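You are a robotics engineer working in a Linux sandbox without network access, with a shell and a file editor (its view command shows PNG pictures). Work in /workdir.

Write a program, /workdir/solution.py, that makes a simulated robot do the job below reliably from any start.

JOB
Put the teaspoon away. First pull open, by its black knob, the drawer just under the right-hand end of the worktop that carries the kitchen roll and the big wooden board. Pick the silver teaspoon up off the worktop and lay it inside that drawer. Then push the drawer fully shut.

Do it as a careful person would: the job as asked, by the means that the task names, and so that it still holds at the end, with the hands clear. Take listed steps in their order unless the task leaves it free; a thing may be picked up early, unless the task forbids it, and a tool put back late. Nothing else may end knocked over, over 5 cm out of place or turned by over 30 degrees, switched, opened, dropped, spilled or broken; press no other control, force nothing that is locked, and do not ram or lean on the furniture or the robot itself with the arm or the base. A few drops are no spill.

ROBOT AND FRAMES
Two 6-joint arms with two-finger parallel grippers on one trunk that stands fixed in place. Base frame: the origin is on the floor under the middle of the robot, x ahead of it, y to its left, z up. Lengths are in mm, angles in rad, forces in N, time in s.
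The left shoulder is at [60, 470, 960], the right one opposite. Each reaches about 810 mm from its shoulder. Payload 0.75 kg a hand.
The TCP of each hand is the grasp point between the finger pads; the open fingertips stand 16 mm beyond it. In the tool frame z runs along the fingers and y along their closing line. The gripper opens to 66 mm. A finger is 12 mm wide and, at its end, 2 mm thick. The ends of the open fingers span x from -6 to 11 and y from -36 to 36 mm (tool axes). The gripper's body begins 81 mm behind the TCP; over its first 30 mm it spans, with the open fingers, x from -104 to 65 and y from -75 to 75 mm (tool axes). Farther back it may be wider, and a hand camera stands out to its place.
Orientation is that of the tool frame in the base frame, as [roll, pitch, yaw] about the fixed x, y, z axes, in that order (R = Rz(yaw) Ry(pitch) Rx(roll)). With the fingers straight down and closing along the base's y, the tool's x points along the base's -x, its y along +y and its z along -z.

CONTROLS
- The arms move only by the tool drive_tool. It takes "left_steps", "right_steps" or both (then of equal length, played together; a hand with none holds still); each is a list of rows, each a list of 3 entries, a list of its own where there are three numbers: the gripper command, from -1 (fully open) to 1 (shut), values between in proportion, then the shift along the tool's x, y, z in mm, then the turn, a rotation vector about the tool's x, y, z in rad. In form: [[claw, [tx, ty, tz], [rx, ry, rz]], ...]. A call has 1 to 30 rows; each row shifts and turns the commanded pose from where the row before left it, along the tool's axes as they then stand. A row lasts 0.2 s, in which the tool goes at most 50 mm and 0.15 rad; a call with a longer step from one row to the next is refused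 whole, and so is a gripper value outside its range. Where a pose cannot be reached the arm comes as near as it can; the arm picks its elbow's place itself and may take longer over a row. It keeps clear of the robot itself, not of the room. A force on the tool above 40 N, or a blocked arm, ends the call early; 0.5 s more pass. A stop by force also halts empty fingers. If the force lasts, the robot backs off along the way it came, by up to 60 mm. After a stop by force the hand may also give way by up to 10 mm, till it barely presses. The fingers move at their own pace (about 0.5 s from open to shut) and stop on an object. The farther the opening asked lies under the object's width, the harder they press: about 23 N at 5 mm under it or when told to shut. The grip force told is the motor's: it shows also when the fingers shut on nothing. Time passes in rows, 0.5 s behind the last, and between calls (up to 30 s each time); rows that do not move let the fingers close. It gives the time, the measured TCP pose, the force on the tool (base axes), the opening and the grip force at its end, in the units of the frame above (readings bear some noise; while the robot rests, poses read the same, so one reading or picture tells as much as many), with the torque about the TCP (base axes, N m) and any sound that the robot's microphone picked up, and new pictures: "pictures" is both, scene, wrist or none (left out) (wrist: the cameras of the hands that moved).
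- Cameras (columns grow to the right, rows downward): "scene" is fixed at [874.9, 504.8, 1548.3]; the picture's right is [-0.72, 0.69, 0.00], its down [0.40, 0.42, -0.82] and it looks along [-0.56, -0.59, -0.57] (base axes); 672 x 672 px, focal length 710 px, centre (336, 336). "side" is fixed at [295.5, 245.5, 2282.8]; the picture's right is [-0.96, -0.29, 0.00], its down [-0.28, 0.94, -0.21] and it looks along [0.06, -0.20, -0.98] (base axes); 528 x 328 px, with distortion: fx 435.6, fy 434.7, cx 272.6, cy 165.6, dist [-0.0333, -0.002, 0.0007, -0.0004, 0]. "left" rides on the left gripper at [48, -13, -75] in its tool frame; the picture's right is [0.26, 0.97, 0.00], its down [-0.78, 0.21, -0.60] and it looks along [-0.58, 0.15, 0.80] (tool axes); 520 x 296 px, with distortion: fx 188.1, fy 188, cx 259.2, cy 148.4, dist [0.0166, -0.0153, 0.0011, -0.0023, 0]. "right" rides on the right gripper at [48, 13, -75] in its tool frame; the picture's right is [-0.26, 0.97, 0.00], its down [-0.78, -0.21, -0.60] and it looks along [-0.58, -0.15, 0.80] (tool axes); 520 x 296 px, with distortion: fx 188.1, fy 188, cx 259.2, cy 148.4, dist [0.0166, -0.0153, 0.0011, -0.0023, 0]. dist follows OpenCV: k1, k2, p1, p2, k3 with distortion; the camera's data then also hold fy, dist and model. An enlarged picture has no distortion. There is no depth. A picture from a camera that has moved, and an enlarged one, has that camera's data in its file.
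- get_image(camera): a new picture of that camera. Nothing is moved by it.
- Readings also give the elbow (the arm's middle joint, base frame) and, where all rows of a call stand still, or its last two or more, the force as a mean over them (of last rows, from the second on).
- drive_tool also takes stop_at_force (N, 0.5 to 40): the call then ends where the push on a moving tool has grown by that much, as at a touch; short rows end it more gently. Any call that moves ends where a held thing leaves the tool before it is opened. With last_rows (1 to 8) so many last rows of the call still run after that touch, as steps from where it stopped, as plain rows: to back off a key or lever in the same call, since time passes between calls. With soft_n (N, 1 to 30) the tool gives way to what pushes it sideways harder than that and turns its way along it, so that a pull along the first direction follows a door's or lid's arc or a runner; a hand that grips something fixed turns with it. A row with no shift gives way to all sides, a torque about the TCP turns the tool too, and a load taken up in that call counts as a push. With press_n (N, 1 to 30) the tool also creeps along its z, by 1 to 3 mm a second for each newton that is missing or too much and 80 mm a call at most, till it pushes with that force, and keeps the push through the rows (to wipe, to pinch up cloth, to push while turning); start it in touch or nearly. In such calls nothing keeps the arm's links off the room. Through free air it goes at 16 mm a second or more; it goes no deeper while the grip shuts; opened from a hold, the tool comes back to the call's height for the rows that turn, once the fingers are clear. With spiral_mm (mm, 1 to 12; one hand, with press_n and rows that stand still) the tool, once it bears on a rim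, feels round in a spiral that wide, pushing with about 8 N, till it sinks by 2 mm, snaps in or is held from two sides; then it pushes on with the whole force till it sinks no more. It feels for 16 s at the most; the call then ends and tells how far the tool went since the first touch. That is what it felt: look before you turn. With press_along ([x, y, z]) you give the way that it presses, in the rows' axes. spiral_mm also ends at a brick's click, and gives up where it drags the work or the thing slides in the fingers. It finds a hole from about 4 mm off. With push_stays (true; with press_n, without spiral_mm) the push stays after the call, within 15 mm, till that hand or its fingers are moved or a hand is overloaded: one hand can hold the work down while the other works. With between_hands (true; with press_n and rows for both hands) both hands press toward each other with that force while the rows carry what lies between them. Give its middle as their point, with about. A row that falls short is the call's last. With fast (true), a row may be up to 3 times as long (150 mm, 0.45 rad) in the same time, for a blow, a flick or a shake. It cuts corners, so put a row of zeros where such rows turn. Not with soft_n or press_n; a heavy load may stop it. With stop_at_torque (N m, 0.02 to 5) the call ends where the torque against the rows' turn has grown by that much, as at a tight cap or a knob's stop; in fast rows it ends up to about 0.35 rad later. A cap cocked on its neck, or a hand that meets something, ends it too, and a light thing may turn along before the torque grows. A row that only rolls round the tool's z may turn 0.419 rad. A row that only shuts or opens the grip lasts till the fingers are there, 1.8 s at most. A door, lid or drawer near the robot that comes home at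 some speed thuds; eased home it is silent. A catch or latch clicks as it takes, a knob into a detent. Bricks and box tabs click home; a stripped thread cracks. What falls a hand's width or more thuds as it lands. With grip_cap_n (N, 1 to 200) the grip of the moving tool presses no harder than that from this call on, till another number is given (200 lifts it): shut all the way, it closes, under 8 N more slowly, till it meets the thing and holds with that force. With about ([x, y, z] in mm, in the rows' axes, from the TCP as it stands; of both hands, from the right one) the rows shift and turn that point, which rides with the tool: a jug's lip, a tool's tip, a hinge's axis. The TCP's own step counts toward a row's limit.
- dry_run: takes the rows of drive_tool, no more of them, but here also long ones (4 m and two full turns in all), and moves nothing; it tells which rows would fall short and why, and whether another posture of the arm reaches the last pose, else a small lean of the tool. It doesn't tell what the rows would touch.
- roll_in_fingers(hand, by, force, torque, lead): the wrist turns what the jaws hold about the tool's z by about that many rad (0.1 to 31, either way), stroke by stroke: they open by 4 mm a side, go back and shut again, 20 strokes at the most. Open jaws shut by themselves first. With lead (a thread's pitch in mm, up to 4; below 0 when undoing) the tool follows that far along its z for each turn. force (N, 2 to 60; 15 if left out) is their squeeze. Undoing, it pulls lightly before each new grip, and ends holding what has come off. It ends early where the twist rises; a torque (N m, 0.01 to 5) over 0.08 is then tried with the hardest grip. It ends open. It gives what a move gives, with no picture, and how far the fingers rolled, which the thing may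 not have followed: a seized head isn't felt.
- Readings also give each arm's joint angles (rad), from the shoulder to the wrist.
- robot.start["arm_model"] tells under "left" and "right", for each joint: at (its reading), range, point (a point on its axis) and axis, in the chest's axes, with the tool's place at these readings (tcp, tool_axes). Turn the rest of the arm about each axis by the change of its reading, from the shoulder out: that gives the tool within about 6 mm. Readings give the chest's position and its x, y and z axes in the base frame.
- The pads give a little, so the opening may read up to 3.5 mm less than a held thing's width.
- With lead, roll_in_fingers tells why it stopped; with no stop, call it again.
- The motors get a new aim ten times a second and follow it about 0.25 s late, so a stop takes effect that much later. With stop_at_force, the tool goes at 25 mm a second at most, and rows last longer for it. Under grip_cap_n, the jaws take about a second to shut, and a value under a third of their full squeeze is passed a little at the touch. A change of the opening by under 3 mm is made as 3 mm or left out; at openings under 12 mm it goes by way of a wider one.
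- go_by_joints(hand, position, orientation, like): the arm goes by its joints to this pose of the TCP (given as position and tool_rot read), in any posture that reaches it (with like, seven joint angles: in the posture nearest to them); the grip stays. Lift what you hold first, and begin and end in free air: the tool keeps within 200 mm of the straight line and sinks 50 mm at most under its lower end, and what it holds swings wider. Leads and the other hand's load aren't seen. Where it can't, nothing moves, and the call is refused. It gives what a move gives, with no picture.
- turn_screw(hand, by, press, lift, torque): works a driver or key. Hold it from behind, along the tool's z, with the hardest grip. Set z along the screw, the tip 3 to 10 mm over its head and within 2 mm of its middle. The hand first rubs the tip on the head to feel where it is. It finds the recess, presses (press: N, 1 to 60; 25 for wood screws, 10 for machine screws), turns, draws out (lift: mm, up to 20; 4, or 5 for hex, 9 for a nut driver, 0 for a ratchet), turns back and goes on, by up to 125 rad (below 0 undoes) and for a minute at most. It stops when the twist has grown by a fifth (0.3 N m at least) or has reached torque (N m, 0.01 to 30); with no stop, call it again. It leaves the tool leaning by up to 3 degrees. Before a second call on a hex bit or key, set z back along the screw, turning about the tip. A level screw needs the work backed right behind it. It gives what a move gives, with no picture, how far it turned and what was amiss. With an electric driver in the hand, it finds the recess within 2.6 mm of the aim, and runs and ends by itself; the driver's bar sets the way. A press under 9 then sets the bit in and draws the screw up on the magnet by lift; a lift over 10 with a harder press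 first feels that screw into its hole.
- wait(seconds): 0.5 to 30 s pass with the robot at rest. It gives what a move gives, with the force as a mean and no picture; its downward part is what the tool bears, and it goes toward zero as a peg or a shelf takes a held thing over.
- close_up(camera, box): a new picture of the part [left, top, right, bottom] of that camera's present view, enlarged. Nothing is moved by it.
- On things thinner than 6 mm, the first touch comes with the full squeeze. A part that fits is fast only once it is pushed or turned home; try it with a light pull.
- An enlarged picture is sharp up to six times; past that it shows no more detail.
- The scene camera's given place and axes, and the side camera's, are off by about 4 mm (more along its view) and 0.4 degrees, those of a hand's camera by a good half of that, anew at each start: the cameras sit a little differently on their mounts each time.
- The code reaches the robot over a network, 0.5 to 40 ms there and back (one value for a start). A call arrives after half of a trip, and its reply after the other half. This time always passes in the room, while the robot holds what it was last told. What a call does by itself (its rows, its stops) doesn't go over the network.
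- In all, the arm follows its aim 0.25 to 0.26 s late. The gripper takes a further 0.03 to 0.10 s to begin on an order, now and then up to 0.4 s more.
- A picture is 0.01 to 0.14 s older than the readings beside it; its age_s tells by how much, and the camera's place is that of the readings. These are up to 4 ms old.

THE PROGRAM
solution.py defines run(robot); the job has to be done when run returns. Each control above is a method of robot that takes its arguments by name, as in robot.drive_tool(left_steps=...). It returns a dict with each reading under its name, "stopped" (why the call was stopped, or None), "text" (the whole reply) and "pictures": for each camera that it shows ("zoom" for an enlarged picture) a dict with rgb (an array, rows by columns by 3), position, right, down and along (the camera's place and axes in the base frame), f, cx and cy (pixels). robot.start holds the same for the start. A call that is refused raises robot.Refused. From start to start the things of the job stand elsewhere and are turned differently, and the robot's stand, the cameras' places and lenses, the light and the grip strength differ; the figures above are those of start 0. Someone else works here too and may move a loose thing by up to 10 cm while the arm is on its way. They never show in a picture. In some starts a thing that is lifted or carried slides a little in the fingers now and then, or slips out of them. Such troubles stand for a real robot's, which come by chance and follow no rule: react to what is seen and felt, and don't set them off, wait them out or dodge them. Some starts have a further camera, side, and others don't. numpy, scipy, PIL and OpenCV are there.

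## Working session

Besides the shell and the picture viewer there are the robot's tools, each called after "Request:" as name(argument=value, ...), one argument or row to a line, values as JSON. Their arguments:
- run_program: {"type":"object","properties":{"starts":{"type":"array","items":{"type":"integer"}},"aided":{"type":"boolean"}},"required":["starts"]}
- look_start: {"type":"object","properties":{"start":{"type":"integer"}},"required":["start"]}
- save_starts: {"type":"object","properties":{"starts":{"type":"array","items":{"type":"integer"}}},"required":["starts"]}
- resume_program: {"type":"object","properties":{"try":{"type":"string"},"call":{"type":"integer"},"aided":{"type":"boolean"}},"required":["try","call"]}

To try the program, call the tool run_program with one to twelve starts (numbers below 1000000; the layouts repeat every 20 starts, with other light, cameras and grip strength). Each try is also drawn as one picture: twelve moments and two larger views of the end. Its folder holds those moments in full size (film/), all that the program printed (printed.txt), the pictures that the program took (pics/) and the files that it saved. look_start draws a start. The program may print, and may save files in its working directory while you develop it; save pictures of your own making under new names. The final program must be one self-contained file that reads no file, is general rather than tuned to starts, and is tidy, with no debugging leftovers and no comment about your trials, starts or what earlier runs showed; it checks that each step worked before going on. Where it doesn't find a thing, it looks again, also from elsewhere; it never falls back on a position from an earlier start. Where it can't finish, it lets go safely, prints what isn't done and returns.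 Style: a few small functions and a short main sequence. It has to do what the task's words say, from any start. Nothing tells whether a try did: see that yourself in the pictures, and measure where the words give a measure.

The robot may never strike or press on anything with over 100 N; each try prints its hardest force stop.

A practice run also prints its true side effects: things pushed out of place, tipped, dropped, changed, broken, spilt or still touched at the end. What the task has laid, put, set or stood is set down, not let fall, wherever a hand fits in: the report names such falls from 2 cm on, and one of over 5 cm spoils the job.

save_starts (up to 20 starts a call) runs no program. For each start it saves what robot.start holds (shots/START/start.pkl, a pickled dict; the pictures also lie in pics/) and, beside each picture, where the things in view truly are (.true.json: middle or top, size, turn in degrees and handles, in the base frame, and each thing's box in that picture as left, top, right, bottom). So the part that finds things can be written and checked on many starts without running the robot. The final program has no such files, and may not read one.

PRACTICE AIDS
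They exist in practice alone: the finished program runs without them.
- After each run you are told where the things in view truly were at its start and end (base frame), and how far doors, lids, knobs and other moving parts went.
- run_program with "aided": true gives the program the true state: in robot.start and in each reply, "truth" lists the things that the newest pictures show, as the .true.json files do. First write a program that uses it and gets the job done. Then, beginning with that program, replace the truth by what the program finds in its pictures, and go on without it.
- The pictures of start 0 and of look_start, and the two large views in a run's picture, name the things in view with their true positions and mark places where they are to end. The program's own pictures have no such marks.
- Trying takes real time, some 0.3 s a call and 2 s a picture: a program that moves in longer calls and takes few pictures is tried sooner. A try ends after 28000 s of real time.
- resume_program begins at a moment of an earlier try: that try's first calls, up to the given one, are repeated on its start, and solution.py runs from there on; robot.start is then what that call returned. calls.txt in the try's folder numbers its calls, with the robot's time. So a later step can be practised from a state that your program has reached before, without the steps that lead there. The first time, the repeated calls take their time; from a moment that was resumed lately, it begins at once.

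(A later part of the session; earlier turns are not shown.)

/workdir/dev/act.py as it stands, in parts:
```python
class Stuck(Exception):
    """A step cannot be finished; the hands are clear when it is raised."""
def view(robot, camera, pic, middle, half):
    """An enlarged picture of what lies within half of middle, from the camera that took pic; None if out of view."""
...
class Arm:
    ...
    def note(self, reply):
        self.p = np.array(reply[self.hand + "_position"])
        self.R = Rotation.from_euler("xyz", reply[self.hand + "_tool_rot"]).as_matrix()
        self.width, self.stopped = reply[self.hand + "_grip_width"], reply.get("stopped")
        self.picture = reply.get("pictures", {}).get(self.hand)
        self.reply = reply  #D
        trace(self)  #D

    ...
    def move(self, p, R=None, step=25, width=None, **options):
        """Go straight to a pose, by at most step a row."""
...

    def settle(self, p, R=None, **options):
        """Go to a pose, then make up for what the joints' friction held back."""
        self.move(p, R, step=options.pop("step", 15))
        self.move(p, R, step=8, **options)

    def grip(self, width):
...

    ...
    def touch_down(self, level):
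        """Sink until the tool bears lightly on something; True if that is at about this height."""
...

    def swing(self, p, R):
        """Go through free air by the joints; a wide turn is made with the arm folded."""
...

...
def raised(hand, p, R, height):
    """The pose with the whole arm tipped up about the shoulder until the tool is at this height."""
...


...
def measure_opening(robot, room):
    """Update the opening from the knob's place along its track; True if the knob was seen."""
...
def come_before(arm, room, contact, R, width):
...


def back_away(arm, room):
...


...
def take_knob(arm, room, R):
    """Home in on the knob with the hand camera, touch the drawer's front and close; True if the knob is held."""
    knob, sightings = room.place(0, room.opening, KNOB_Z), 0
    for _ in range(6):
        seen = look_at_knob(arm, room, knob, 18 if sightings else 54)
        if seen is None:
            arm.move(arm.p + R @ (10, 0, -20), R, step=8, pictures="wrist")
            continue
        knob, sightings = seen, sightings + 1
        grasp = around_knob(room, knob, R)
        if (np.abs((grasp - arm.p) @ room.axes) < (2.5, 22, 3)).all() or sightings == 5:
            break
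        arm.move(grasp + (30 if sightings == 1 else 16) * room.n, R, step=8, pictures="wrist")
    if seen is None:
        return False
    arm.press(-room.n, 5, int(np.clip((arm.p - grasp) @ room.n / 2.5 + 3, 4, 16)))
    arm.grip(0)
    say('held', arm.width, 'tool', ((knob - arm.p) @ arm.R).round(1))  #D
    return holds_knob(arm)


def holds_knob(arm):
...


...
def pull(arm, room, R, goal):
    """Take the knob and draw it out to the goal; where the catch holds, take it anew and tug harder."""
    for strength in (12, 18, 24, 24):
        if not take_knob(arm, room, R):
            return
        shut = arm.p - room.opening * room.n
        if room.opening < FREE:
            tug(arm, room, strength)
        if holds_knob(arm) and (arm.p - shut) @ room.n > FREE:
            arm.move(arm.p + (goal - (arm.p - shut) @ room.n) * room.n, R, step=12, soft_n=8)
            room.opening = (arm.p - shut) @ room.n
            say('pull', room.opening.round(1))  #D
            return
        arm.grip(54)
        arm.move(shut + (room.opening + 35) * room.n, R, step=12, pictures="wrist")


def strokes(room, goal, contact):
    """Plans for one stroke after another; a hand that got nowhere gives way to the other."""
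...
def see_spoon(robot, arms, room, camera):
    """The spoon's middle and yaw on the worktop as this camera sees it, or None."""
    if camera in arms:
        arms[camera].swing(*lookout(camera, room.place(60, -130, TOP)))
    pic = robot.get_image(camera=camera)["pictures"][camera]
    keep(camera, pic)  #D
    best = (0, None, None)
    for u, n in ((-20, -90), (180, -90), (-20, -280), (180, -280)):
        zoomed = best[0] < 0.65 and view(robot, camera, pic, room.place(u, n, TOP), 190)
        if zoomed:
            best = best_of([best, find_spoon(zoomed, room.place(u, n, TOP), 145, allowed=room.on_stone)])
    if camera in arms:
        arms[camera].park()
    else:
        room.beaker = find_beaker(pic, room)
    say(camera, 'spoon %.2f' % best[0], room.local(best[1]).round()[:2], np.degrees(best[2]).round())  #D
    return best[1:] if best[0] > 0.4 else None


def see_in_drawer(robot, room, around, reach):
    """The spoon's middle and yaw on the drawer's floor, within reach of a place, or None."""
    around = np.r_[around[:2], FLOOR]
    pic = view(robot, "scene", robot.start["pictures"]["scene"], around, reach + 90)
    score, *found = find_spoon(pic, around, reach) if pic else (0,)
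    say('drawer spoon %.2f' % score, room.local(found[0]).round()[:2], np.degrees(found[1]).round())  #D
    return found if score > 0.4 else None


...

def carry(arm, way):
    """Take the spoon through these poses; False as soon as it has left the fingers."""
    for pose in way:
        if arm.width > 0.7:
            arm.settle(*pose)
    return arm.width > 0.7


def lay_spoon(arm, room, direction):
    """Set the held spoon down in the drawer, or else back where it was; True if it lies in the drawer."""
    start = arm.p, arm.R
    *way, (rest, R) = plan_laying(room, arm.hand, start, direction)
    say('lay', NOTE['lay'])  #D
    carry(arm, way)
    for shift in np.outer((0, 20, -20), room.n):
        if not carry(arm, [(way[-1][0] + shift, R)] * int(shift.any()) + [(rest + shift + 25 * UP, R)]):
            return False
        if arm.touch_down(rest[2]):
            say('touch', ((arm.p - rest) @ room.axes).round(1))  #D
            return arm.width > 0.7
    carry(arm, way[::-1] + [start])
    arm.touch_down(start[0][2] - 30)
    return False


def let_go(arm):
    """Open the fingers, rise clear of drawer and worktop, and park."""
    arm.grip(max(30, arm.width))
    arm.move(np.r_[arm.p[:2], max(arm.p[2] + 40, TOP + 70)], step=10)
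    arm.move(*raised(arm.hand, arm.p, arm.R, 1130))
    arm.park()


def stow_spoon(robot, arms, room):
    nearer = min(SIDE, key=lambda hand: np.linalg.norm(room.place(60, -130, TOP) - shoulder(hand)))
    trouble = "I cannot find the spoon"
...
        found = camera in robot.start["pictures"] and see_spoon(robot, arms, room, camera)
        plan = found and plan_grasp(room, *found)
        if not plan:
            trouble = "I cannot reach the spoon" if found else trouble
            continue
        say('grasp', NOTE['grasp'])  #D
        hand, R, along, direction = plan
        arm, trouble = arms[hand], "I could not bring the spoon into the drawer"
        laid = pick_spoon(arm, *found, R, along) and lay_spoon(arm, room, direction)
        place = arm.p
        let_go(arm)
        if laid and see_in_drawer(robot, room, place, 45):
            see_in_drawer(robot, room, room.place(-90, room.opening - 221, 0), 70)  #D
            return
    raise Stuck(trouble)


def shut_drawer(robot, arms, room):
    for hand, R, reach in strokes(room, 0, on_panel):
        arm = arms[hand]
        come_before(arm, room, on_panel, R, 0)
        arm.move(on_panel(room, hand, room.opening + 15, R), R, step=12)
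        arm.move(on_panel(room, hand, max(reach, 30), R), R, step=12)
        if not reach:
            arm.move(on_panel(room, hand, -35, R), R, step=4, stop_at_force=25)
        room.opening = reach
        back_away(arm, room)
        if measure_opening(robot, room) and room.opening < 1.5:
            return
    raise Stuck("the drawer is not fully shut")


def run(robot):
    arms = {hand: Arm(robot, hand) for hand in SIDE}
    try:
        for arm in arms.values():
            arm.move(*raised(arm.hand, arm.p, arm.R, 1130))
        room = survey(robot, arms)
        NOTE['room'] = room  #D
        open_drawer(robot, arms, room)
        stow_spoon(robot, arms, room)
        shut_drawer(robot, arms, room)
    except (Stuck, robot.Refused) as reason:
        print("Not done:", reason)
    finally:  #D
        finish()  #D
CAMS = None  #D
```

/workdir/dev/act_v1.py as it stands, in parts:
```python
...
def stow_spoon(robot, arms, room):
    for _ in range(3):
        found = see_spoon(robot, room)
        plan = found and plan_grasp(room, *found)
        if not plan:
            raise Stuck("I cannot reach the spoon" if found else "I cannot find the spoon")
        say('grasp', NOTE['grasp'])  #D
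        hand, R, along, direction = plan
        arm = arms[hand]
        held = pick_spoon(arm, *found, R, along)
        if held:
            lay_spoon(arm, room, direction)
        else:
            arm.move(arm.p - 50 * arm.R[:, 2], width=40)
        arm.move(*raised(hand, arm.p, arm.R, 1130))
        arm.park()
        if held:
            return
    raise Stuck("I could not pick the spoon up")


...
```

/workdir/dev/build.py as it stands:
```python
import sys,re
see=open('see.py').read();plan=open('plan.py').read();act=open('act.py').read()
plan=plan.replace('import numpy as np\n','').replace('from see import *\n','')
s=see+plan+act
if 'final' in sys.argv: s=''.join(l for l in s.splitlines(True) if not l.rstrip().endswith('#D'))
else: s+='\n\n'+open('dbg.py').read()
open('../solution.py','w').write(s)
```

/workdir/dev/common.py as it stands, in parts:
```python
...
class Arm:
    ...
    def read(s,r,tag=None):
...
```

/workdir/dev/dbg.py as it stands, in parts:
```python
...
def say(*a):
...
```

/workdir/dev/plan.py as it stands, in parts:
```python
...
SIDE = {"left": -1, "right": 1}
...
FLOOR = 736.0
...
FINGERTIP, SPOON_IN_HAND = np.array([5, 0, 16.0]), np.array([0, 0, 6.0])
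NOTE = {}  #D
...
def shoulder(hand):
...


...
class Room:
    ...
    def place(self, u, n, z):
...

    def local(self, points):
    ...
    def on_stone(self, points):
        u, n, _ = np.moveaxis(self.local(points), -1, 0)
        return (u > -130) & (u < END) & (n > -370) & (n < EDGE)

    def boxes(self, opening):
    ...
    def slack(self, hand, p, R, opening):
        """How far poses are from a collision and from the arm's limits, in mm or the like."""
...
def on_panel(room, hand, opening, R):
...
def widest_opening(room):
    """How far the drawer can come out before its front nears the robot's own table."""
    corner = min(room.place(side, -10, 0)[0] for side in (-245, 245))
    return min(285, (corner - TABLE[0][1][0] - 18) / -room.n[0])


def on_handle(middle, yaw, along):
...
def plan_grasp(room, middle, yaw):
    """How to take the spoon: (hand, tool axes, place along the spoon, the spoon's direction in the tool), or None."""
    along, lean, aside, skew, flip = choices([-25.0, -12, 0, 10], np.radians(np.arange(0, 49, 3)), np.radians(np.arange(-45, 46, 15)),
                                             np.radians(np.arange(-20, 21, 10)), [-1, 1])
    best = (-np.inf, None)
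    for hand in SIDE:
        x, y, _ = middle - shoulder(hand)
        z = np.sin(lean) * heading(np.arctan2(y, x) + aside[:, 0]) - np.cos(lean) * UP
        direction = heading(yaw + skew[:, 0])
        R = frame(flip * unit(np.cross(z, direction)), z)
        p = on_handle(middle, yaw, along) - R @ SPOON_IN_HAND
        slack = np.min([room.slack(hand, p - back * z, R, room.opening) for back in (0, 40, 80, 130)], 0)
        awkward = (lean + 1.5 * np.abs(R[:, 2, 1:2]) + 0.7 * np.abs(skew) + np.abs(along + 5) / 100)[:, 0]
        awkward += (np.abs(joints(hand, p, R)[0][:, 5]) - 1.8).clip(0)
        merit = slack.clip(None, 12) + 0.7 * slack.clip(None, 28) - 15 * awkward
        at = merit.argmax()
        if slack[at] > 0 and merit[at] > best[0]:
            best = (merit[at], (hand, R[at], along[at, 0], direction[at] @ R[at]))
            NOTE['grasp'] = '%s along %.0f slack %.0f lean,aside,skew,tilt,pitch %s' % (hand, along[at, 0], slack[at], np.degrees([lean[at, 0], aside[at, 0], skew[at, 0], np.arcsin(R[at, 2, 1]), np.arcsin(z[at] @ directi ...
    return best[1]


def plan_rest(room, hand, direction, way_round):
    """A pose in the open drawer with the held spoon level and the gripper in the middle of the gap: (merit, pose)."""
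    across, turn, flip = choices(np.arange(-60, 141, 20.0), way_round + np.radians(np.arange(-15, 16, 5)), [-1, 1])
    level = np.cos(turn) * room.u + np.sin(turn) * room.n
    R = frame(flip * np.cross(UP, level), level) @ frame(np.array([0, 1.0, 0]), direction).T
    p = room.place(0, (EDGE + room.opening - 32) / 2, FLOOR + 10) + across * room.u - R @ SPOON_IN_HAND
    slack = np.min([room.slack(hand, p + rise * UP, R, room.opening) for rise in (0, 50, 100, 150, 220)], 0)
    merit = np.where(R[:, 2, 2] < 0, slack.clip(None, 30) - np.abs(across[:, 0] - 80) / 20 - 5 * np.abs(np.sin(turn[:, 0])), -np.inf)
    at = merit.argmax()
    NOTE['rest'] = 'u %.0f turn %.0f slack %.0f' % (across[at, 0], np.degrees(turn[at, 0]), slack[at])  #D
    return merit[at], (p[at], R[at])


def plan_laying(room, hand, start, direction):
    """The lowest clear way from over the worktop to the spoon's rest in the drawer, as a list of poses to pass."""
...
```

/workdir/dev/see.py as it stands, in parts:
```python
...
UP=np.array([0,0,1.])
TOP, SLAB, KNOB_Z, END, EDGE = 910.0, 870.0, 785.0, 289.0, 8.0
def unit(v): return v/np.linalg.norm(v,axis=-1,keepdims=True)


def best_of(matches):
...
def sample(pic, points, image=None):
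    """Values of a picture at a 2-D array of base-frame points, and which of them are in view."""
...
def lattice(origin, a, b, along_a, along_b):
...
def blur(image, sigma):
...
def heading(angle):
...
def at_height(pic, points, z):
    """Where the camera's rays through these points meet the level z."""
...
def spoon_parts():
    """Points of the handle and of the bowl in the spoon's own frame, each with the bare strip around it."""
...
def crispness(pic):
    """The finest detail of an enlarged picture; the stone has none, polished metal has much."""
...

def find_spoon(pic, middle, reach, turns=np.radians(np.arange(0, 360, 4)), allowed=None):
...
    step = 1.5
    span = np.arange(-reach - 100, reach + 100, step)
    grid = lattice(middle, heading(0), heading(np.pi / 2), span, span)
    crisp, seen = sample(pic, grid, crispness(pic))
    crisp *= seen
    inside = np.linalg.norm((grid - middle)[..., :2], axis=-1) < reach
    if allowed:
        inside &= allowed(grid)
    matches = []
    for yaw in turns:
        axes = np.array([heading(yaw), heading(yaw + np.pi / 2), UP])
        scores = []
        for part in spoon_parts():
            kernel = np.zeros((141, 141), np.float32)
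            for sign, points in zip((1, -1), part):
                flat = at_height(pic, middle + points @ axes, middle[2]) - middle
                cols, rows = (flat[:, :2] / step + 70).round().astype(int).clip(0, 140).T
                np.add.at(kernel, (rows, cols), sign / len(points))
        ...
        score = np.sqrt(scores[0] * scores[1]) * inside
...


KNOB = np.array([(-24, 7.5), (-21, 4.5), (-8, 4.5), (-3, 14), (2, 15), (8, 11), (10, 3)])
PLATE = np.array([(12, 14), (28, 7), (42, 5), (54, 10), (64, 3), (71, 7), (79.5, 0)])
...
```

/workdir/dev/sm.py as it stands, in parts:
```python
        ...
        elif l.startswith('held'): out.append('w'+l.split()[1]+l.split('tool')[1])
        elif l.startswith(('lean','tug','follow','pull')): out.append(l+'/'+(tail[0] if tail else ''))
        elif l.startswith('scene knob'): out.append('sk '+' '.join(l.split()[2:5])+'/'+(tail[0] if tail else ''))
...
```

```bash
cd /workdir/dev; python3 - <<'E'
s=open('see.py').read()
a=s.index('def find_spoon(');b=s.index('KNOB = np.array')
s=s[:a]+'''def mean_under(image, offsets):
    """For every pixel, the mean of the image at these offsets from it."""
    kernel = np.zeros((141, 141), np.float32)
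    cols, rows = (offsets + 70).round().astype(int).clip(0, 140).T
    np.add.at(kernel, (rows, cols), 1 / len(offsets))
    return cv2.filter2D(image.astype(np.float32), -1, kernel, borderType=cv2.BORDER_CONSTANT)


def find_spoon(pic, middle, reach, turns=np.radians(np.arange(0, 360, 4)), allowed=lambda points: True):
    """The best match for the spoon lying level with middle and within reach of it: (score, middle, yaw)."""
    step = 1.5
    span = np.arange(-reach - 100, reach + 100, step)
    grid = lattice(middle, heading(0), heading(np.pi / 2), span, span)
    rgb, seen = sample(pic, grid)
    inside = (np.linalg.norm(grid - middle, axis=-1) < reach) & seen & allowed(grid)
    if not inside.any():
        return NO_MATCH
    crisp = sample(pic, grid, crispness(pic))[0] * seen
    tint = blur(np.log(rgb + 15), 1.5)
    tint -= np.median(tint[inside], 0)
    unlike_ground = np.abs(tint.mean(-1)) / 0.6 + np.abs(tint[..., 0] - tint[..., 2]) / 0.35 - 0.6
    busy = np.maximum(crisp, unlike_ground.clip(0, 1) * seen)
    matches = []
    for yaw in turns:
        axes, score = np.array([heading(yaw), heading(yaw + np.pi / 2), UP]), inside
        for part in spoon_parts():
            metal, ground = ((at_height(pic, middle + points @ axes, middle[2]) - middle)[:, :2] / step for points in part)
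            score = score * np.sqrt((mean_under(crisp, metal) - mean_under(busy, ground)).clip(0))
        at = np.unravel_index(score.argmax(), score.shape)
        matches.append((score[at], grid[at], yaw))
    return best_of(matches)


'''+s[b:]
s=s.replace("def unit(v)","NO_MATCH = (0, None, None)\ndef unit(v)")
open('see.py','w').write(s)

s=open('plan.py').read()
s=s.replace("        return (u > -130) & (u < END) & (n > -370) & (n < EDGE)\n",'''        return (u > -125) & (u < END - 20) & (n > -340) & (n < EDGE)

    def in_gap(self, points):
        u, n, _ = np.moveaxis(self.local(points), -1, 0)
        return (abs(u) < 230) & (n > EDGE) & (n < self.opening - 32)

    def gap_middle(self):
        return self.place(0, (EDGE + self.opening - 32) / 2, FLOOR)
''')
s=s.replace("room.place(0, (EDGE + room.opening - 32) / 2, FLOOR + 10) + across","room.gap_middle() + 10 * UP + across")
s=s.replace("TABLE[0][1][0] - 18)","TABLE[0][1][0] - 8)").replace("if slack[at] > 0 and merit[at] > best[0]:\n            best = (merit[at], (hand, R[at], along","if slack[at] > 2 and merit[at] > best[0]:\n            best = (merit[at], (hand, R[at], along")
open('plan.py','w').write(s)

s=open('act.py').read()
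s=s.replace('''        self.picture = reply.get("pictures", {}).get(self.hand)
''','''        self.picture, self.clicked = reply.get("pictures", {}).get(self.hand), "click" in str(reply.get("heard"))
''')
s=s.replace('''    def settle(self, p, R=None, **options):
        """Go to a pose, then make up for what the joints' friction held back."""
        self.move(p, R, step=options.pop("step", 15))
        self.move(p, R, step=8, **options)
''','''    def settle(self, p, R, **options):
        """Go to a pose, then make up for what the joints' friction held back."""
        self.move(p, R, step=15, **options)
        if not self.stopped and np.linalg.norm(p - self.p) > 3:
            self.move(p, R, step=8)
''')
s=s.replace("    for _ in range(6):\n        seen = look_at_knob","    for _ in range(8):\n        seen = look_at_knob")
s=s.replace('''            arm.move(arm.p + (goal - (arm.p - shut) @ room.n) * room.n, R, step=12, soft_n=8)
            room.opening = (arm.p - shut) @ room.n
            say('pull', room.opening.round(1))  #D
            return
''','''            for _ in range(3):
                arm.move(arm.p + (goal - (arm.p - shut) @ room.n) * room.n, R, step=12, soft_n=8)
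                room.opening = (arm.p - shut) @ room.n
                say('pull', room.opening.round(1))  #D
                if not (arm.stopped and holds_knob(arm)):
                    break
            return
''')
s=s.replace("    best = (0, None, None)\n","    best = NO_MATCH\n").replace("return best[1:] if best[0] > 0.4 else None","return best[1:] if best[0] > 0.38 else None")
s=s.replace("say(camera, 'spoon %.2f' % best[0], room.local(best[1]).round()[:2], np.degrees(best[2]).round())","say(camera, 'spoon %.2f' % best[0], best[0] and room.local(best[1]).round()[:2], best[0] and np.degrees(best[2]).round())")
a=s.index('def see_in_drawer');b=s.index('def carry')
s=s[:a]+'''def view_drawer(robot, room):
    return view(robot, "scene", robot.start["pictures"]["scene"], room.gap_middle(), 250)


def spoon_has_come(robot, room, before):
    """Whether a spoon now lies in the drawer that was not there in the picture before."""
    now = view_drawer(robot, room)
    if not (now and before):
        return False
    change = {**now, "rgb": (now["rgb"] + 128.0 - before["rgb"]).clip(0, 255)}
    match = find_spoon(change, room.gap_middle(), 220, allowed=lambda points: room.in_gap(points) & ~room.on_stone(at_height(now, points, TOP)))
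    say('drawer spoon %.2f' % match[0], match[0] and room.local(match[1]).round()[:2], match[0] and np.degrees(match[2]).round())  #D
    return match[0] > 0.4


def look_at_spoon(arm, middle, yaw, reach):
    """The spoon's middle and yaw from the hand camera, or None if it is not about there."""
    pic = view(arm.robot, arm.hand, arm.picture, middle, 110)
    score, *found = find_spoon(pic, middle, reach, yaw + np.radians(np.arange(-12, 13, 2))) if pic else NO_MATCH
    say('hand spoon %.2f' % score, score and (found[0] - middle).round(1), score and np.degrees(found[1] - yaw).round(), 'tool', score and ((found[0] - arm.p) @ arm.R).round(1))  #D
    return found if score > 0.36 else None


def pick_spoon(arm, middle, yaw, R, along):
    """Home in on the handle, touch down around it, close and lift; True if the spoon is held."""
    def hover(back):
        return on_handle(middle, yaw, along) - R @ (SPOON_IN_HAND + (0, 0, back))

    whole_view = 25 * unit(R[:, 0] * (1, 1, 0))
    arm.swing(*raised(arm.hand, hover(130), R, 1130))
    arm.move(hover(90), R, width=66)
    for back, reach in ((75, 45), (45, 18)):
        arm.move(hover(back) + whole_view, R, step=12, pictures="wrist")
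        found = look_at_spoon(arm, middle, yaw, reach)
        if not found:
            return False
        middle, yaw = found
    arm.settle(hover(0) + 22 * UP, R, width=32)
    if not arm.touch_down(hover(0)[2]):
        return False
    say('down', ((on_handle(middle, yaw, along) - arm.p) @ arm.R).round(1))  #D
    arm.move(arm.p + R[:, 2] * 13 * abs(R[2, 1]), width=0)
    arm.grip(0)
    return carry(arm, [(arm.p + 30 * UP, R)])


'''+s[b:]
a=s.index('def lay_spoon');b=s.index('def let_go')
s=s[:a]+'''def lay_spoon(arm, room, direction):
    """Bring the held spoon to rest on the drawer's floor, or else back where it was."""
    start = arm.p, arm.R
    *way, (rest, R) = plan_laying(room, arm.hand, start, direction)
    say('lay', NOTE['lay'])  #D
    carry(arm, way)
    for shift in np.outer((0, 20, -20), room.n):
        if not carry(arm, [(way[-1][0] + shift, R), (rest + shift + 25 * UP, R)]) or arm.touch_down(rest[2]):
            say('touch', ((arm.p - rest) @ room.axes).round(1))  #D
            return
    if carry(arm, way[::-1] + [start]):
        arm.touch_down(start[0][2] - 30)


'''+s[b:]
a=s.index('def stow_spoon');b=s.index('def run(')
s=s[:a]+'''def stow_spoon(robot, arms, room):
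    nearer = min(SIDE, key=lambda hand: np.linalg.norm(room.place(60, -130, TOP) - shoulder(hand)))
    before, trouble = view_drawer(robot, room), "I cannot find the spoon"
    for camera in (CAMS or ("scene", "scene", nearer, "side", "scene", nearer, "scene")):
        found = camera in robot.start["pictures"] and see_spoon(robot, arms, room, camera)
        plan = found and plan_grasp(room, *found)
        if not plan:
            trouble = "the spoon is out of reach" if found else trouble
            continue
        say('grasp', NOTE['grasp'])  #D
        hand, R, along, direction = plan
        arm = arms[hand]
        if pick_spoon(arm, *found, R, along):
            lay_spoon(arm, room, direction)
        trouble = None if room.in_gap(arm.p) else "I could not bring the spoon into the drawer"
        let_go(arm)
        if spoon_has_come(robot, room, before):
            return
    if trouble:
        raise Stuck(trouble)
    print("The spoon left the fingers over the open drawer and is not on the worktop, but I cannot see it in the drawer.")


def push_home(arm, room, R):
    """Ease the drawer in until its catch clicks."""
    for force in (15, 15, 22, 28):
        arm.move(arm.p - 40 * room.n, R, step=1, stop_at_force=force)
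        say('home', force, arm.clicked)  #D
        if arm.clicked:
            return


def shut_drawer(robot, arms, room):
    for hand, R, reach in strokes(room, 0, on_panel):
        arm = arms[hand]
        come_before(arm, room, on_panel, R, 0)
        arm.move(on_panel(room, hand, room.opening + 25, R), R, step=12)
        arm.move(on_panel(room, hand, max(reach, 30), R), R, step=12)
        if not reach and not arm.clicked:
            push_home(arm, room, R)
        room.opening = reach
        back_away(arm, room)
        if measure_opening(robot, room) and room.opening < 1.5:
            return
    raise Stuck("the drawer is not fully shut")


'''+s[b:]
open('act.py','w').write(s)
E
sed -i "s/l.startswith(('lean','tug','follow','pull'))/l.startswith(('lean','tug','follow','pull','home'))/" sm.py
cat > s.sh <<'E'
python3 /workdir/dev/sm.py $1 | sed -E 's/(sk 0\.[01][0-9] \[[^|]*\| ){2,}/sk-- | /g; s/ slack /s/g; s/grasp right along/gr/; s/ \| h / h/; s/ in / i/; s/ turned / t/; s/ spoon / /g; s/\] F\[[^]]*\]/]/g; s/ \| /|/g' | cut -c1-${2:-1000} | grep .
E
chmod +x s.sh; python3 build.py
```

```text
(no output)
```

Request:
run_program(
  starts=[16],
  aided=true,
)

```text
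start 16: the program ran to its end; ended at 163 s after 86 calls; force stops 1, the hardest at 40 N; side effects: none; picture: runs/035_start16/film.png
truly, at the start (base frame, mm): cutlery drawer middle [675.0, -272.0, 763.0], slid to 0.0 (shut 0.0, open 410.0); teaspoon middle [540.0, -194.0, 917.0], turned -80.0 degrees; toddler beaker middle [579.0, -480.0, 953.0], turned -135.0 degrees
truly, at the end (base frame, mm): cutlery drawer middle [675.0, -272.0, 763.0], slid to 0.0 (shut 0.0, open 410.0); teaspoon middle [553.0, -256.0, 743.0], turned -140.0 degrees; far1 drawer top [725.0, -322.0, 736.0], turned -135.0 degrees; toddler beaker middle [579.0, -480.0, 953.0], turned -135.0 degrees
truly, parts that move: cutlery drawer slides from 0 (shut) to 410 (open) mm: 0 at the start, 0 to 239.2 on the way, 0 at the end; cereal cupboard door turns from 0 (shut) to 100 (open) degrees: 0 at the start, 0 to 0 on the way, 0 at the end; utensil drawer slides from 0 (shut) to 410 (open) mm: 0 at the start, 0 to 0 on the way, 0 at the end
```

```bash
cd /workdir/dev && ls && cat s.sh && ./s.sh 035
```

```text
a.png
a0.png
a6.png
act.py
act_v1.py
b.png
beakers.pkl
build.py
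common.py
dbg.py
e1.py
e10.py
e11.py
e12.py
e13.py
e14.py
e15.py
e2.py
e3.py
e4.py
e5.py
e6.py
e7.py
e8.py
e9.py
kd.py
kdata.pkl
kin.py
lib.py
plan.py
plan_v1.py
s.sh
sd.py
see.py
see_v1.py
sm.py
t1.py
t10.py
t11.py
t12.py
t13.py
t14.py
t15.py
t16.py
t17.py
t18.py
t19.py
t2.py
t20.py
t21.py
t22.py
t23.py
t24.py
t25.py
t26.py
t27.py
t28.py
t29.py
t3.py
t4.py
t5.py
t6.py
t7.py
t8.py
t9.py
tr.sh
v.py
x1.py
x2.py
x3.py
python3 /workdir/dev/sm.py $1 | sed -E 's/(sk 0\.[01][0-9] \[[^|]*\| ){2,}/sk-- | /g; s/ slack /s/g; s/grasp right along/gr/; s/ \| h / h/; s/ in / i/; s/ turned / t/; s/ spoon / /g; s/\] F\[[^]]*\]/]/g; s/ \| /|/g' | cut -c1-${2:-1000} | grep .
035_start16 sk 0.38 [3.4 1.3/0.0|right 0->138s18 [-27 21]|hk 35 47 43 43|w27.2 [4.3 -1.3 6.3]|lean -0.20 24.6/22.7|pull 138.3/136.2|!F 40 N|sk 0.45 [1.1 136.2/136.8|left 136->248s31 [33 15]|hk 49 44 45 47 49|w26.9 [-5.7 1.6 10.3]|pull 242.3/239.2|sk 0.46 [1.7 237.5/239.2|scene 0.80 [41 -62] 280.0|gr 0s30 [9 30 0 -6 -7]|hs 0.71 [5 -8.5 0 ] 2.0 |hs 0.70 [0.5 -1 0 ] 0.0 |down [1.3 5.2 7.6] w32.3 [ 39 -69 917.] -80.0 0|lay u 80 turn 0s24 h55 i0 t2s56 rot 1.0|touch [-0.5 0.3 14.1] w4.5 [ 77 115 755.] -139.0 27|drawer 0.68 [77 123] 220.0|left 238->0s22 [6 24]|home 15 True/-0.0|sk 0.38 [0 0/0.0 
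```

```bash
cd /workdir/dev && cat act.py
```

```text
class Stuck(Exception):
    """A step cannot be finished; the hands are clear when it is raised."""


def view(robot, camera, pic, middle, half):
    """An enlarged picture of what lies within half of middle, from the camera that took pic; None if out of view."""
    size = np.array(pic["rgb"].shape[1::-1])
    centre, radius = project(pic, middle), half * pic["f"] / np.linalg.norm(middle - pic["position"])
    low, high = np.clip([centre - radius, centre + radius], 0, size)
    if not (high - low > 30).all():
        return None
    zoomed = robot.close_up(camera=camera, box=[int(edge) for edge in (*low, *high)])["pictures"]["zoom"]
    keep(camera, zoomed)  #D
    return zoomed


class Arm:
    """One arm with its latest readings."""

    def __init__(self, robot, hand):
        self.robot, self.hand, self.claw = robot, hand, -1.0
        self.note(robot.start)

    def note(self, reply):
        self.p = np.array(reply[self.hand + "_position"])
        self.R = Rotation.from_euler("xyz", reply[self.hand + "_tool_rot"]).as_matrix()
        self.width, self.stopped = reply[self.hand + "_grip_width"], reply.get("stopped")
        self.picture, self.clicked = reply.get("pictures", {}).get(self.hand), "click" in str(reply.get("heard"))
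        self.reply = reply  #D
        trace(self)  #D

    def play(self, poses, start=None, **options):
        """Go through poses, one row each."""
        rows = [[self.claw, ((p - last_p) @ last_R).tolist(), Rotation.from_matrix(last_R.T @ R).as_rotvec().tolist()]
                for (last_p, last_R), (p, R) in zip([start or (self.p, self.R)] + poses, poses)]
        self.note(self.robot.drive_tool(**{self.hand + "_steps": rows}, **options))

    def move(self, p, R=None, step=25, width=None, **options):
        """Go straight to a pose, by at most step a row."""
        R = self.R if R is None else R
        self.claw = self.claw if width is None else 1 - width / 33
        rows = max(1, np.linalg.norm(p - self.p) / step, Rotation.from_matrix(self.R.T @ R).magnitude() / 0.1)
        self.play(between((self.p, self.R), (p, R), min(30, int(np.ceil(rows)))), **options)

    def settle(self, p, R, **options):
        """Go to a pose, then make up for what the joints' friction held back."""
        self.move(p, R, step=15, **options)
        if not self.stopped and np.linalg.norm(p - self.p) > 3:
            self.move(p, R, step=8)

    def grip(self, width):
        self.move(self.p, width=width)

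    def press(self, way, force, rows):
        """Creep along a way, for so many rows, until the tool bears on something with this force."""
        self.play([(self.p, self.R)] * rows, press_n=force, press_along=(way @ self.R).tolist())

    def touch_down(self, level):
        """Sink until the tool bears lightly on something; True if that is at about this height."""
        last = np.inf
        while last - self.p[2] > 3 and self.p[2] > level - 20:
            last = self.p[2]
            self.press(-UP, 3, int(np.clip((last - level) / 2, 6, 30)))
        return abs(self.p[2] - level) < 15

    def swing(self, p, R):
        """Go through free air by the joints; a wide turn is made with the arm folded."""
        now, then = (joints(self.hand, *pose)[0][0] for pose in ((self.p, self.R), (p, R)))
        for p, R in [folded(self.hand, (now + then) / 2)] * int(abs(then - now) > 1.2) + [(p, R)]:
            like = np.insert(joints(self.hand, p, R)[0], 2, 0).tolist()
            orientation = Rotation.from_matrix(R).as_euler("xyz").tolist()
            self.note(self.robot.go_by_joints(hand=self.hand, position=p.tolist(), orientation=orientation, like=like))

    def park(self, waist=-0.8):
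        self.swing(*folded(self.hand, waist))


def folded(hand, waist):
    """The pose with the arm drawn in and the fingers down."""
    ahead = heading(waist * SIDE[hand])
    return shoulder(hand) + 200 * ahead + 150 * UP, frame(np.cross(UP, ahead), -UP)


def raised(hand, p, R, height):
    """The pose with the whole arm tipped up about the shoulder until the tool is at this height."""
    reach = p - shoulder(hand)
    angle = np.arcsin((height - shoulder(hand)[2]) / np.linalg.norm(reach)) - np.arcsin(unit(reach)[2])
    turn = Rotation.from_rotvec(max(angle, 0) * unit(np.cross(reach - HAND * R[:, 2], UP))).as_matrix()
    return shoulder(hand) + turn @ reach, turn @ R


def see_knob(robot, room, guess, reach):
    """The knob's place as the scene camera sees it, or None."""
    pic = view(robot, "scene", robot.start["pictures"]["scene"], guess, 110)
    score, place = find_knob(pic, guess, room.n, reach) if pic else (0, None)
    say('scene knob %.2f' % score, pic and room.local(at_height(pic, place, KNOB_Z)).round(1))  #D
    return at_height(pic, place, KNOB_Z) if score > 0.25 else None


def survey(robot, arms):
    """Find the worktop and the knob under its right-hand end."""
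    for waist in (-0.8, 0.0, -1.3):
        for arm in arms.values():
            arm.park(waist)
        for camera in [name for name in ("scene", "side") if name in robot.start["pictures"]]:
            pic = robot.get_image(camera=camera)["pictures"][camera]
            keep(camera, pic)  #D
            found = find_worktop(pic)
            knob = see_knob(robot, Room(*found), found[0], 14) if found else None
            if knob is not None:
                room = Room(knob, found[1])
                room.beaker = find_beaker(pic, room)
                return room
    raise Stuck("I cannot find the drawer")


def measure_opening(robot, room):
    """Update the opening from the knob's place along its track; True if the knob was seen."""
    for opening in sorted([room.opening, *range(0, 321, 40)], key=lambda opening: abs(opening - room.opening)):
        knob = see_knob(robot, room, room.place(0, opening, KNOB_Z), 25)
        if knob is not None and abs(room.local(knob)[0]) < 10:
            room.opening = room.local(knob)[1]
            return True
    return False


def come_before(arm, room, contact, R, width):
    before, above = way_in(room, arm.hand, contact(room, arm.hand, room.opening, R), R)
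    arm.swing(above, R)
    arm.move(before, R, width=width)
    arm.move(before, R, pictures="wrist")


def back_away(arm, room):
    before, above = way_in(room, arm.hand, arm.p, arm.R)
    R = arm.R
    arm.move(before, R, step=15)
    arm.move(above, R)
    arm.park()


def look_at_knob(arm, room, guess, reach):
    """The knob's place as the hand camera sees it, or None."""
    keep(arm.hand, arm.picture)  #D
    for reach, step in ((reach, 6), (6, 2)):
        score, guess = find_knob(arm.picture, guess, room.n, reach, np.arange(-reach, reach + 1, step), np.linspace(-0.11, 0.11, 5))
    say('hand knob %.2f' % score, room.local(guess).round(1), 'tool', ((guess - arm.p) @ arm.R).round(1))  #D
    return guess if score > 0.28 else None


def take_knob(arm, room, R):
    """Home in on the knob with the hand camera, touch the drawer's front and close; True if the knob is held."""
    knob, sightings = room.place(0, room.opening, KNOB_Z), 0
    for _ in range(8):
        seen = look_at_knob(arm, room, knob, 18 if sightings else 54)
        if seen is None:
            arm.move(arm.p + R @ (10, 0, -20), R, step=8, pictures="wrist")
            continue
        knob, sightings = seen, sightings + 1
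        grasp = around_knob(room, knob, R)
        if (np.abs((grasp - arm.p) @ room.axes) < (2.5, 22, 3)).all() or sightings == 5:
            break
        arm.move(grasp + (30 if sightings == 1 else 16) * room.n, R, step=8, pictures="wrist")
    if seen is None:
        return False
    arm.press(-room.n, 5, int(np.clip((arm.p - grasp) @ room.n / 2.5 + 3, 4, 16)))
    arm.grip(0)
    say('held', arm.width, 'tool', ((knob - arm.p) @ arm.R).round(1))  #D
    return holds_knob(arm)


def holds_knob(arm):
    return 20 < arm.width < 34


def tug(arm, room, strength):
    """Lean back from the held knob; if the catch still holds, flick the wrist and draw the arm in."""
    base, p, R = shoulder(arm.hand), arm.p, arm.R
    knob = p + R @ FINGERTIP - FRONT * room.n
    outward = unit((p - base) * (1, 1, 0))
    sideways = np.cross(outward, room.n)[2]

    def pose(waist, wrist, draw):
        swing = Rotation.from_rotvec(waist * sideways * UP).as_matrix()
        flick = Rotation.from_rotvec(-wrist * abs(sideways) * R[:, 1]).as_matrix()
        return base + swing @ (knob + flick @ (p - knob) - draw * outward - base), swing @ flick @ R

    cocked = next((wrist for wrist in np.arange(-0.2, 0, 0.01) if joints(arm.hand, *pose(0, wrist, 0))[0][1] < HIGH[1] - 0.015), 0)
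    lean = [pose(0.085 * min(1, i / 3), cocked * i / 5, 0) for i in range(1, 6)]
    arm.play(lean)
    say('lean %.2f' % cocked, ((arm.p - p) @ room.n).round(1))  #D
    if not arm.stopped and (arm.p - p) @ room.n < FREE:
        arm.play([pose(0.1, 0, 0), pose(0.12, 0.2, strength - 20 * outward @ room.n)], start=lean[-1], fast=True)
        say('tug', strength, ((arm.p - p) @ room.n).round(1))  #D
    if arm.stopped and holds_knob(arm) and (arm.p - p) @ room.n > 6:
        arm.move(arm.p + 49 * room.n, step=50)
        say('follow', ((arm.p - p) @ room.n).round(1))  #D


def pull(arm, room, R, goal):
    """Take the knob and draw it out to the goal; where the catch holds, take it anew and tug harder."""
    for strength in (12, 18, 24, 24):
        if not take_knob(arm, room, R):
            return
        shut = arm.p - room.opening * room.n
        if room.opening < FREE:
            tug(arm, room, strength)
        if holds_knob(arm) and (arm.p - shut) @ room.n > FREE:
            for _ in range(3):
                arm.move(arm.p + (goal - (arm.p - shut) @ room.n) * room.n, R, step=12, soft_n=8)
                room.opening = (arm.p - shut) @ room.n
                say('pull', room.opening.round(1))  #D
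                if not (arm.stopped and holds_knob(arm)):
                    break
            return
        arm.grip(54)
        arm.move(shut + (room.opening + 35) * room.n, R, step=12, pictures="wrist")


def strokes(room, goal, contact):
    """Plans for one stroke after another; a hand that got nowhere gives way to the other."""
    hands = set(SIDE)
    for _ in range(6):
        plan = plan_stroke(room, goal, contact, hands) or plan_stroke(room, goal, contact, SIDE)
        if not plan:
            return
        say('stroke', NOTE['stroke'])  #D
        opening = room.opening
        yield plan
        hands = set(SIDE) - ({plan[0]} if abs(room.opening - opening) < FREE else set())


def open_drawer(robot, arms, room):
    goal = widest_opening(room)
    for hand, R, reach in strokes(room, goal, on_knob):
        arm = arms[hand]
        come_before(arm, room, on_knob, R, 54)
        pull(arm, room, R, reach)
        arm.grip(54)
        back_away(arm, room)
        measure_opening(robot, room)
        if room.opening > min(goal - 15, 255):
            return
    if room.opening < 215:
        raise Stuck("the drawer did not open far enough")


def see_spoon(robot, arms, room, camera):
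    """The spoon's middle and yaw on the worktop as this camera sees it, or None."""
    if camera in arms:
        arms[camera].swing(*lookout(camera, room.place(60, -130, TOP)))
    pic = robot.get_image(camera=camera)["pictures"][camera]
    keep(camera, pic)  #D
    best = NO_MATCH
    for u, n in ((-20, -90), (180, -90), (-20, -280), (180, -280)):
        zoomed = best[0] < 0.65 and view(robot, camera, pic, room.place(u, n, TOP), 190)
        if zoomed:
            best = best_of([best, find_spoon(zoomed, room.place(u, n, TOP), 145, allowed=room.on_stone)])
    if camera in arms:
        arms[camera].park()
    else:
        room.beaker = find_beaker(pic, room)
    say(camera, 'spoon %.2f' % best[0], best[0] and room.local(best[1]).round()[:2], best[0] and np.degrees(best[2]).round())  #D
    return best[1:] if best[0] > 0.38 else None


def view_drawer(robot, room):
    return view(robot, "scene", robot.start["pictures"]["scene"], room.gap_middle(), 250)


def spoon_has_come(robot, room, before):
    """Whether a spoon now lies in the drawer that was not there in the picture before."""
    now = view_drawer(robot, room)
    if not (now and before):
        return False
    change = {**now, "rgb": (now["rgb"] + 128.0 - before["rgb"]).clip(0, 255)}
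    match = find_spoon(change, room.gap_middle(), 220, allowed=lambda points: room.in_gap(points) & ~room.on_stone(at_height(now, points, TOP)))
    say('drawer spoon %.2f' % match[0], match[0] and room.local(match[1]).round()[:2], match[0] and np.degrees(match[2]).round())  #D
    return match[0] > 0.4


def look_at_spoon(arm, middle, yaw, reach):
    """The spoon's middle and yaw from the hand camera, or None if it is not about there."""
    pic = view(arm.robot, arm.hand, arm.picture, middle, 110)
    score, *found = find_spoon(pic, middle, reach, yaw + np.radians(np.arange(-12, 13, 2))) if pic else NO_MATCH
    say('hand spoon %.2f' % score, score and (found[0] - middle).round(1), score and np.degrees(found[1] - yaw).round(), 'tool', score and ((found[0] - arm.p) @ arm.R).round(1))  #D
    return found if score > 0.36 else None


def pick_spoon(arm, middle, yaw, R, along):
    """Home in on the handle, touch down around it, close and lift; True if the spoon is held."""
    def hover(back):
        return on_handle(middle, yaw, along) - R @ (SPOON_IN_HAND + (0, 0, back))

    whole_view = 25 * unit(R[:, 0] * (1, 1, 0))
    arm.swing(*raised(arm.hand, hover(130), R, 1130))
    arm.move(hover(90), R, width=66)
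    for back, reach in ((75, 45), (45, 18)):
        arm.move(hover(back) + whole_view, R, step=12, pictures="wrist")
        found = look_at_spoon(arm, middle, yaw, reach)
        if not found:
            return False
        middle, yaw = found
    arm.settle(hover(0) + 22 * UP, R, width=32)
    if not arm.touch_down(hover(0)[2]):
        return False
    say('down', ((on_handle(middle, yaw, along) - arm.p) @ arm.R).round(1))  #D
    arm.move(arm.p + R[:, 2] * 13 * abs(R[2, 1]), width=0)
    arm.grip(0)
    return carry(arm, [(arm.p + 30 * UP, R)])


def carry(arm, way):
    """Take the spoon through these poses; False as soon as it has left the fingers."""
    for pose in way:
        if arm.width > 0.7:
            arm.settle(*pose)
    return arm.width > 0.7


def lay_spoon(arm, room, direction):
    """Bring the held spoon to rest on the drawer's floor, or else back where it was."""
    start = arm.p, arm.R
    *way, (rest, R) = plan_laying(room, arm.hand, start, direction)
    say('lay', NOTE['lay'])  #D
    carry(arm, way)
    for shift in np.outer((0, 20, -20), room.n):
        if not carry(arm, [(way[-1][0] + shift, R), (rest + shift + 25 * UP, R)]) or arm.touch_down(rest[2]):
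            say('touch', ((arm.p - rest) @ room.axes).round(1))  #D
            return
    if carry(arm, way[::-1] + [start]):
        arm.touch_down(start[0][2] - 30)


def let_go(arm):
    """Open the fingers, rise clear of drawer and worktop, and park."""
    arm.grip(max(30, arm.width))
    arm.move(np.r_[arm.p[:2], max(arm.p[2] + 40, TOP + 70)], step=10)
    arm.move(*raised(arm.hand, arm.p, arm.R, 1130))
    arm.park()


def stow_spoon(robot, arms, room):
    nearer = min(SIDE, key=lambda hand: np.linalg.norm(room.place(60, -130, TOP) - shoulder(hand)))
    before, trouble = view_drawer(robot, room), "I cannot find the spoon"
    for camera in (CAMS or ("scene", "scene", nearer, "side", "scene", nearer, "scene")):
        found = camera in robot.start["pictures"] and see_spoon(robot, arms, room, camera)
        plan = found and plan_grasp(room, *found)
        if not plan:
            trouble = "the spoon is out of reach" if found else trouble
            continue
        say('grasp', NOTE['grasp'])  #D
        hand, R, along, direction = plan
        arm = arms[hand]
        if pick_spoon(arm, *found, R, along):
            lay_spoon(arm, room, direction)
        trouble = None if room.in_gap(arm.p) else "I could not bring the spoon into the drawer"
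        let_go(arm)
        if spoon_has_come(robot, room, before):
            return
    if trouble:
        raise Stuck(trouble)
    print("The spoon left the fingers over the open drawer and is not on the worktop, but I cannot see it in the drawer.")


def push_home(arm, room, R):
    """Ease the drawer in until its catch clicks."""
    for force in (15, 15, 22, 28):
        arm.move(arm.p - 40 * room.n, R, step=1, stop_at_force=force)
        say('home', force, arm.clicked)  #D
        if arm.clicked:
            return


def shut_drawer(robot, arms, room):
    for hand, R, reach in strokes(room, 0, on_panel):
        arm = arms[hand]
        come_before(arm, room, on_panel, R, 0)
        arm.move(on_panel(room, hand, room.opening + 25, R), R, step=12)
        arm.move(on_panel(room, hand, max(reach, 30), R), R, step=12)
        if not reach and not arm.clicked:
            push_home(arm, room, R)
        room.opening = reach
        back_away(arm, room)
        if measure_opening(robot, room) and room.opening < 1.5:
            return
    raise Stuck("the drawer is not fully shut")


def run(robot):
    arms = {hand: Arm(robot, hand) for hand in SIDE}
    try:
        for arm in arms.values():
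            arm.move(*raised(arm.hand, arm.p, arm.R, 1130))
        room = survey(robot, arms)
        NOTE['room'] = room  #D
        open_drawer(robot, arms, room)
        stow_spoon(robot, arms, room)
        shut_drawer(robot, arms, room)
    except (Stuck, robot.Refused) as reason:
        print("Not done:", reason)
    finally:  #D
        finish()  #D
CAMS = None  #D
```

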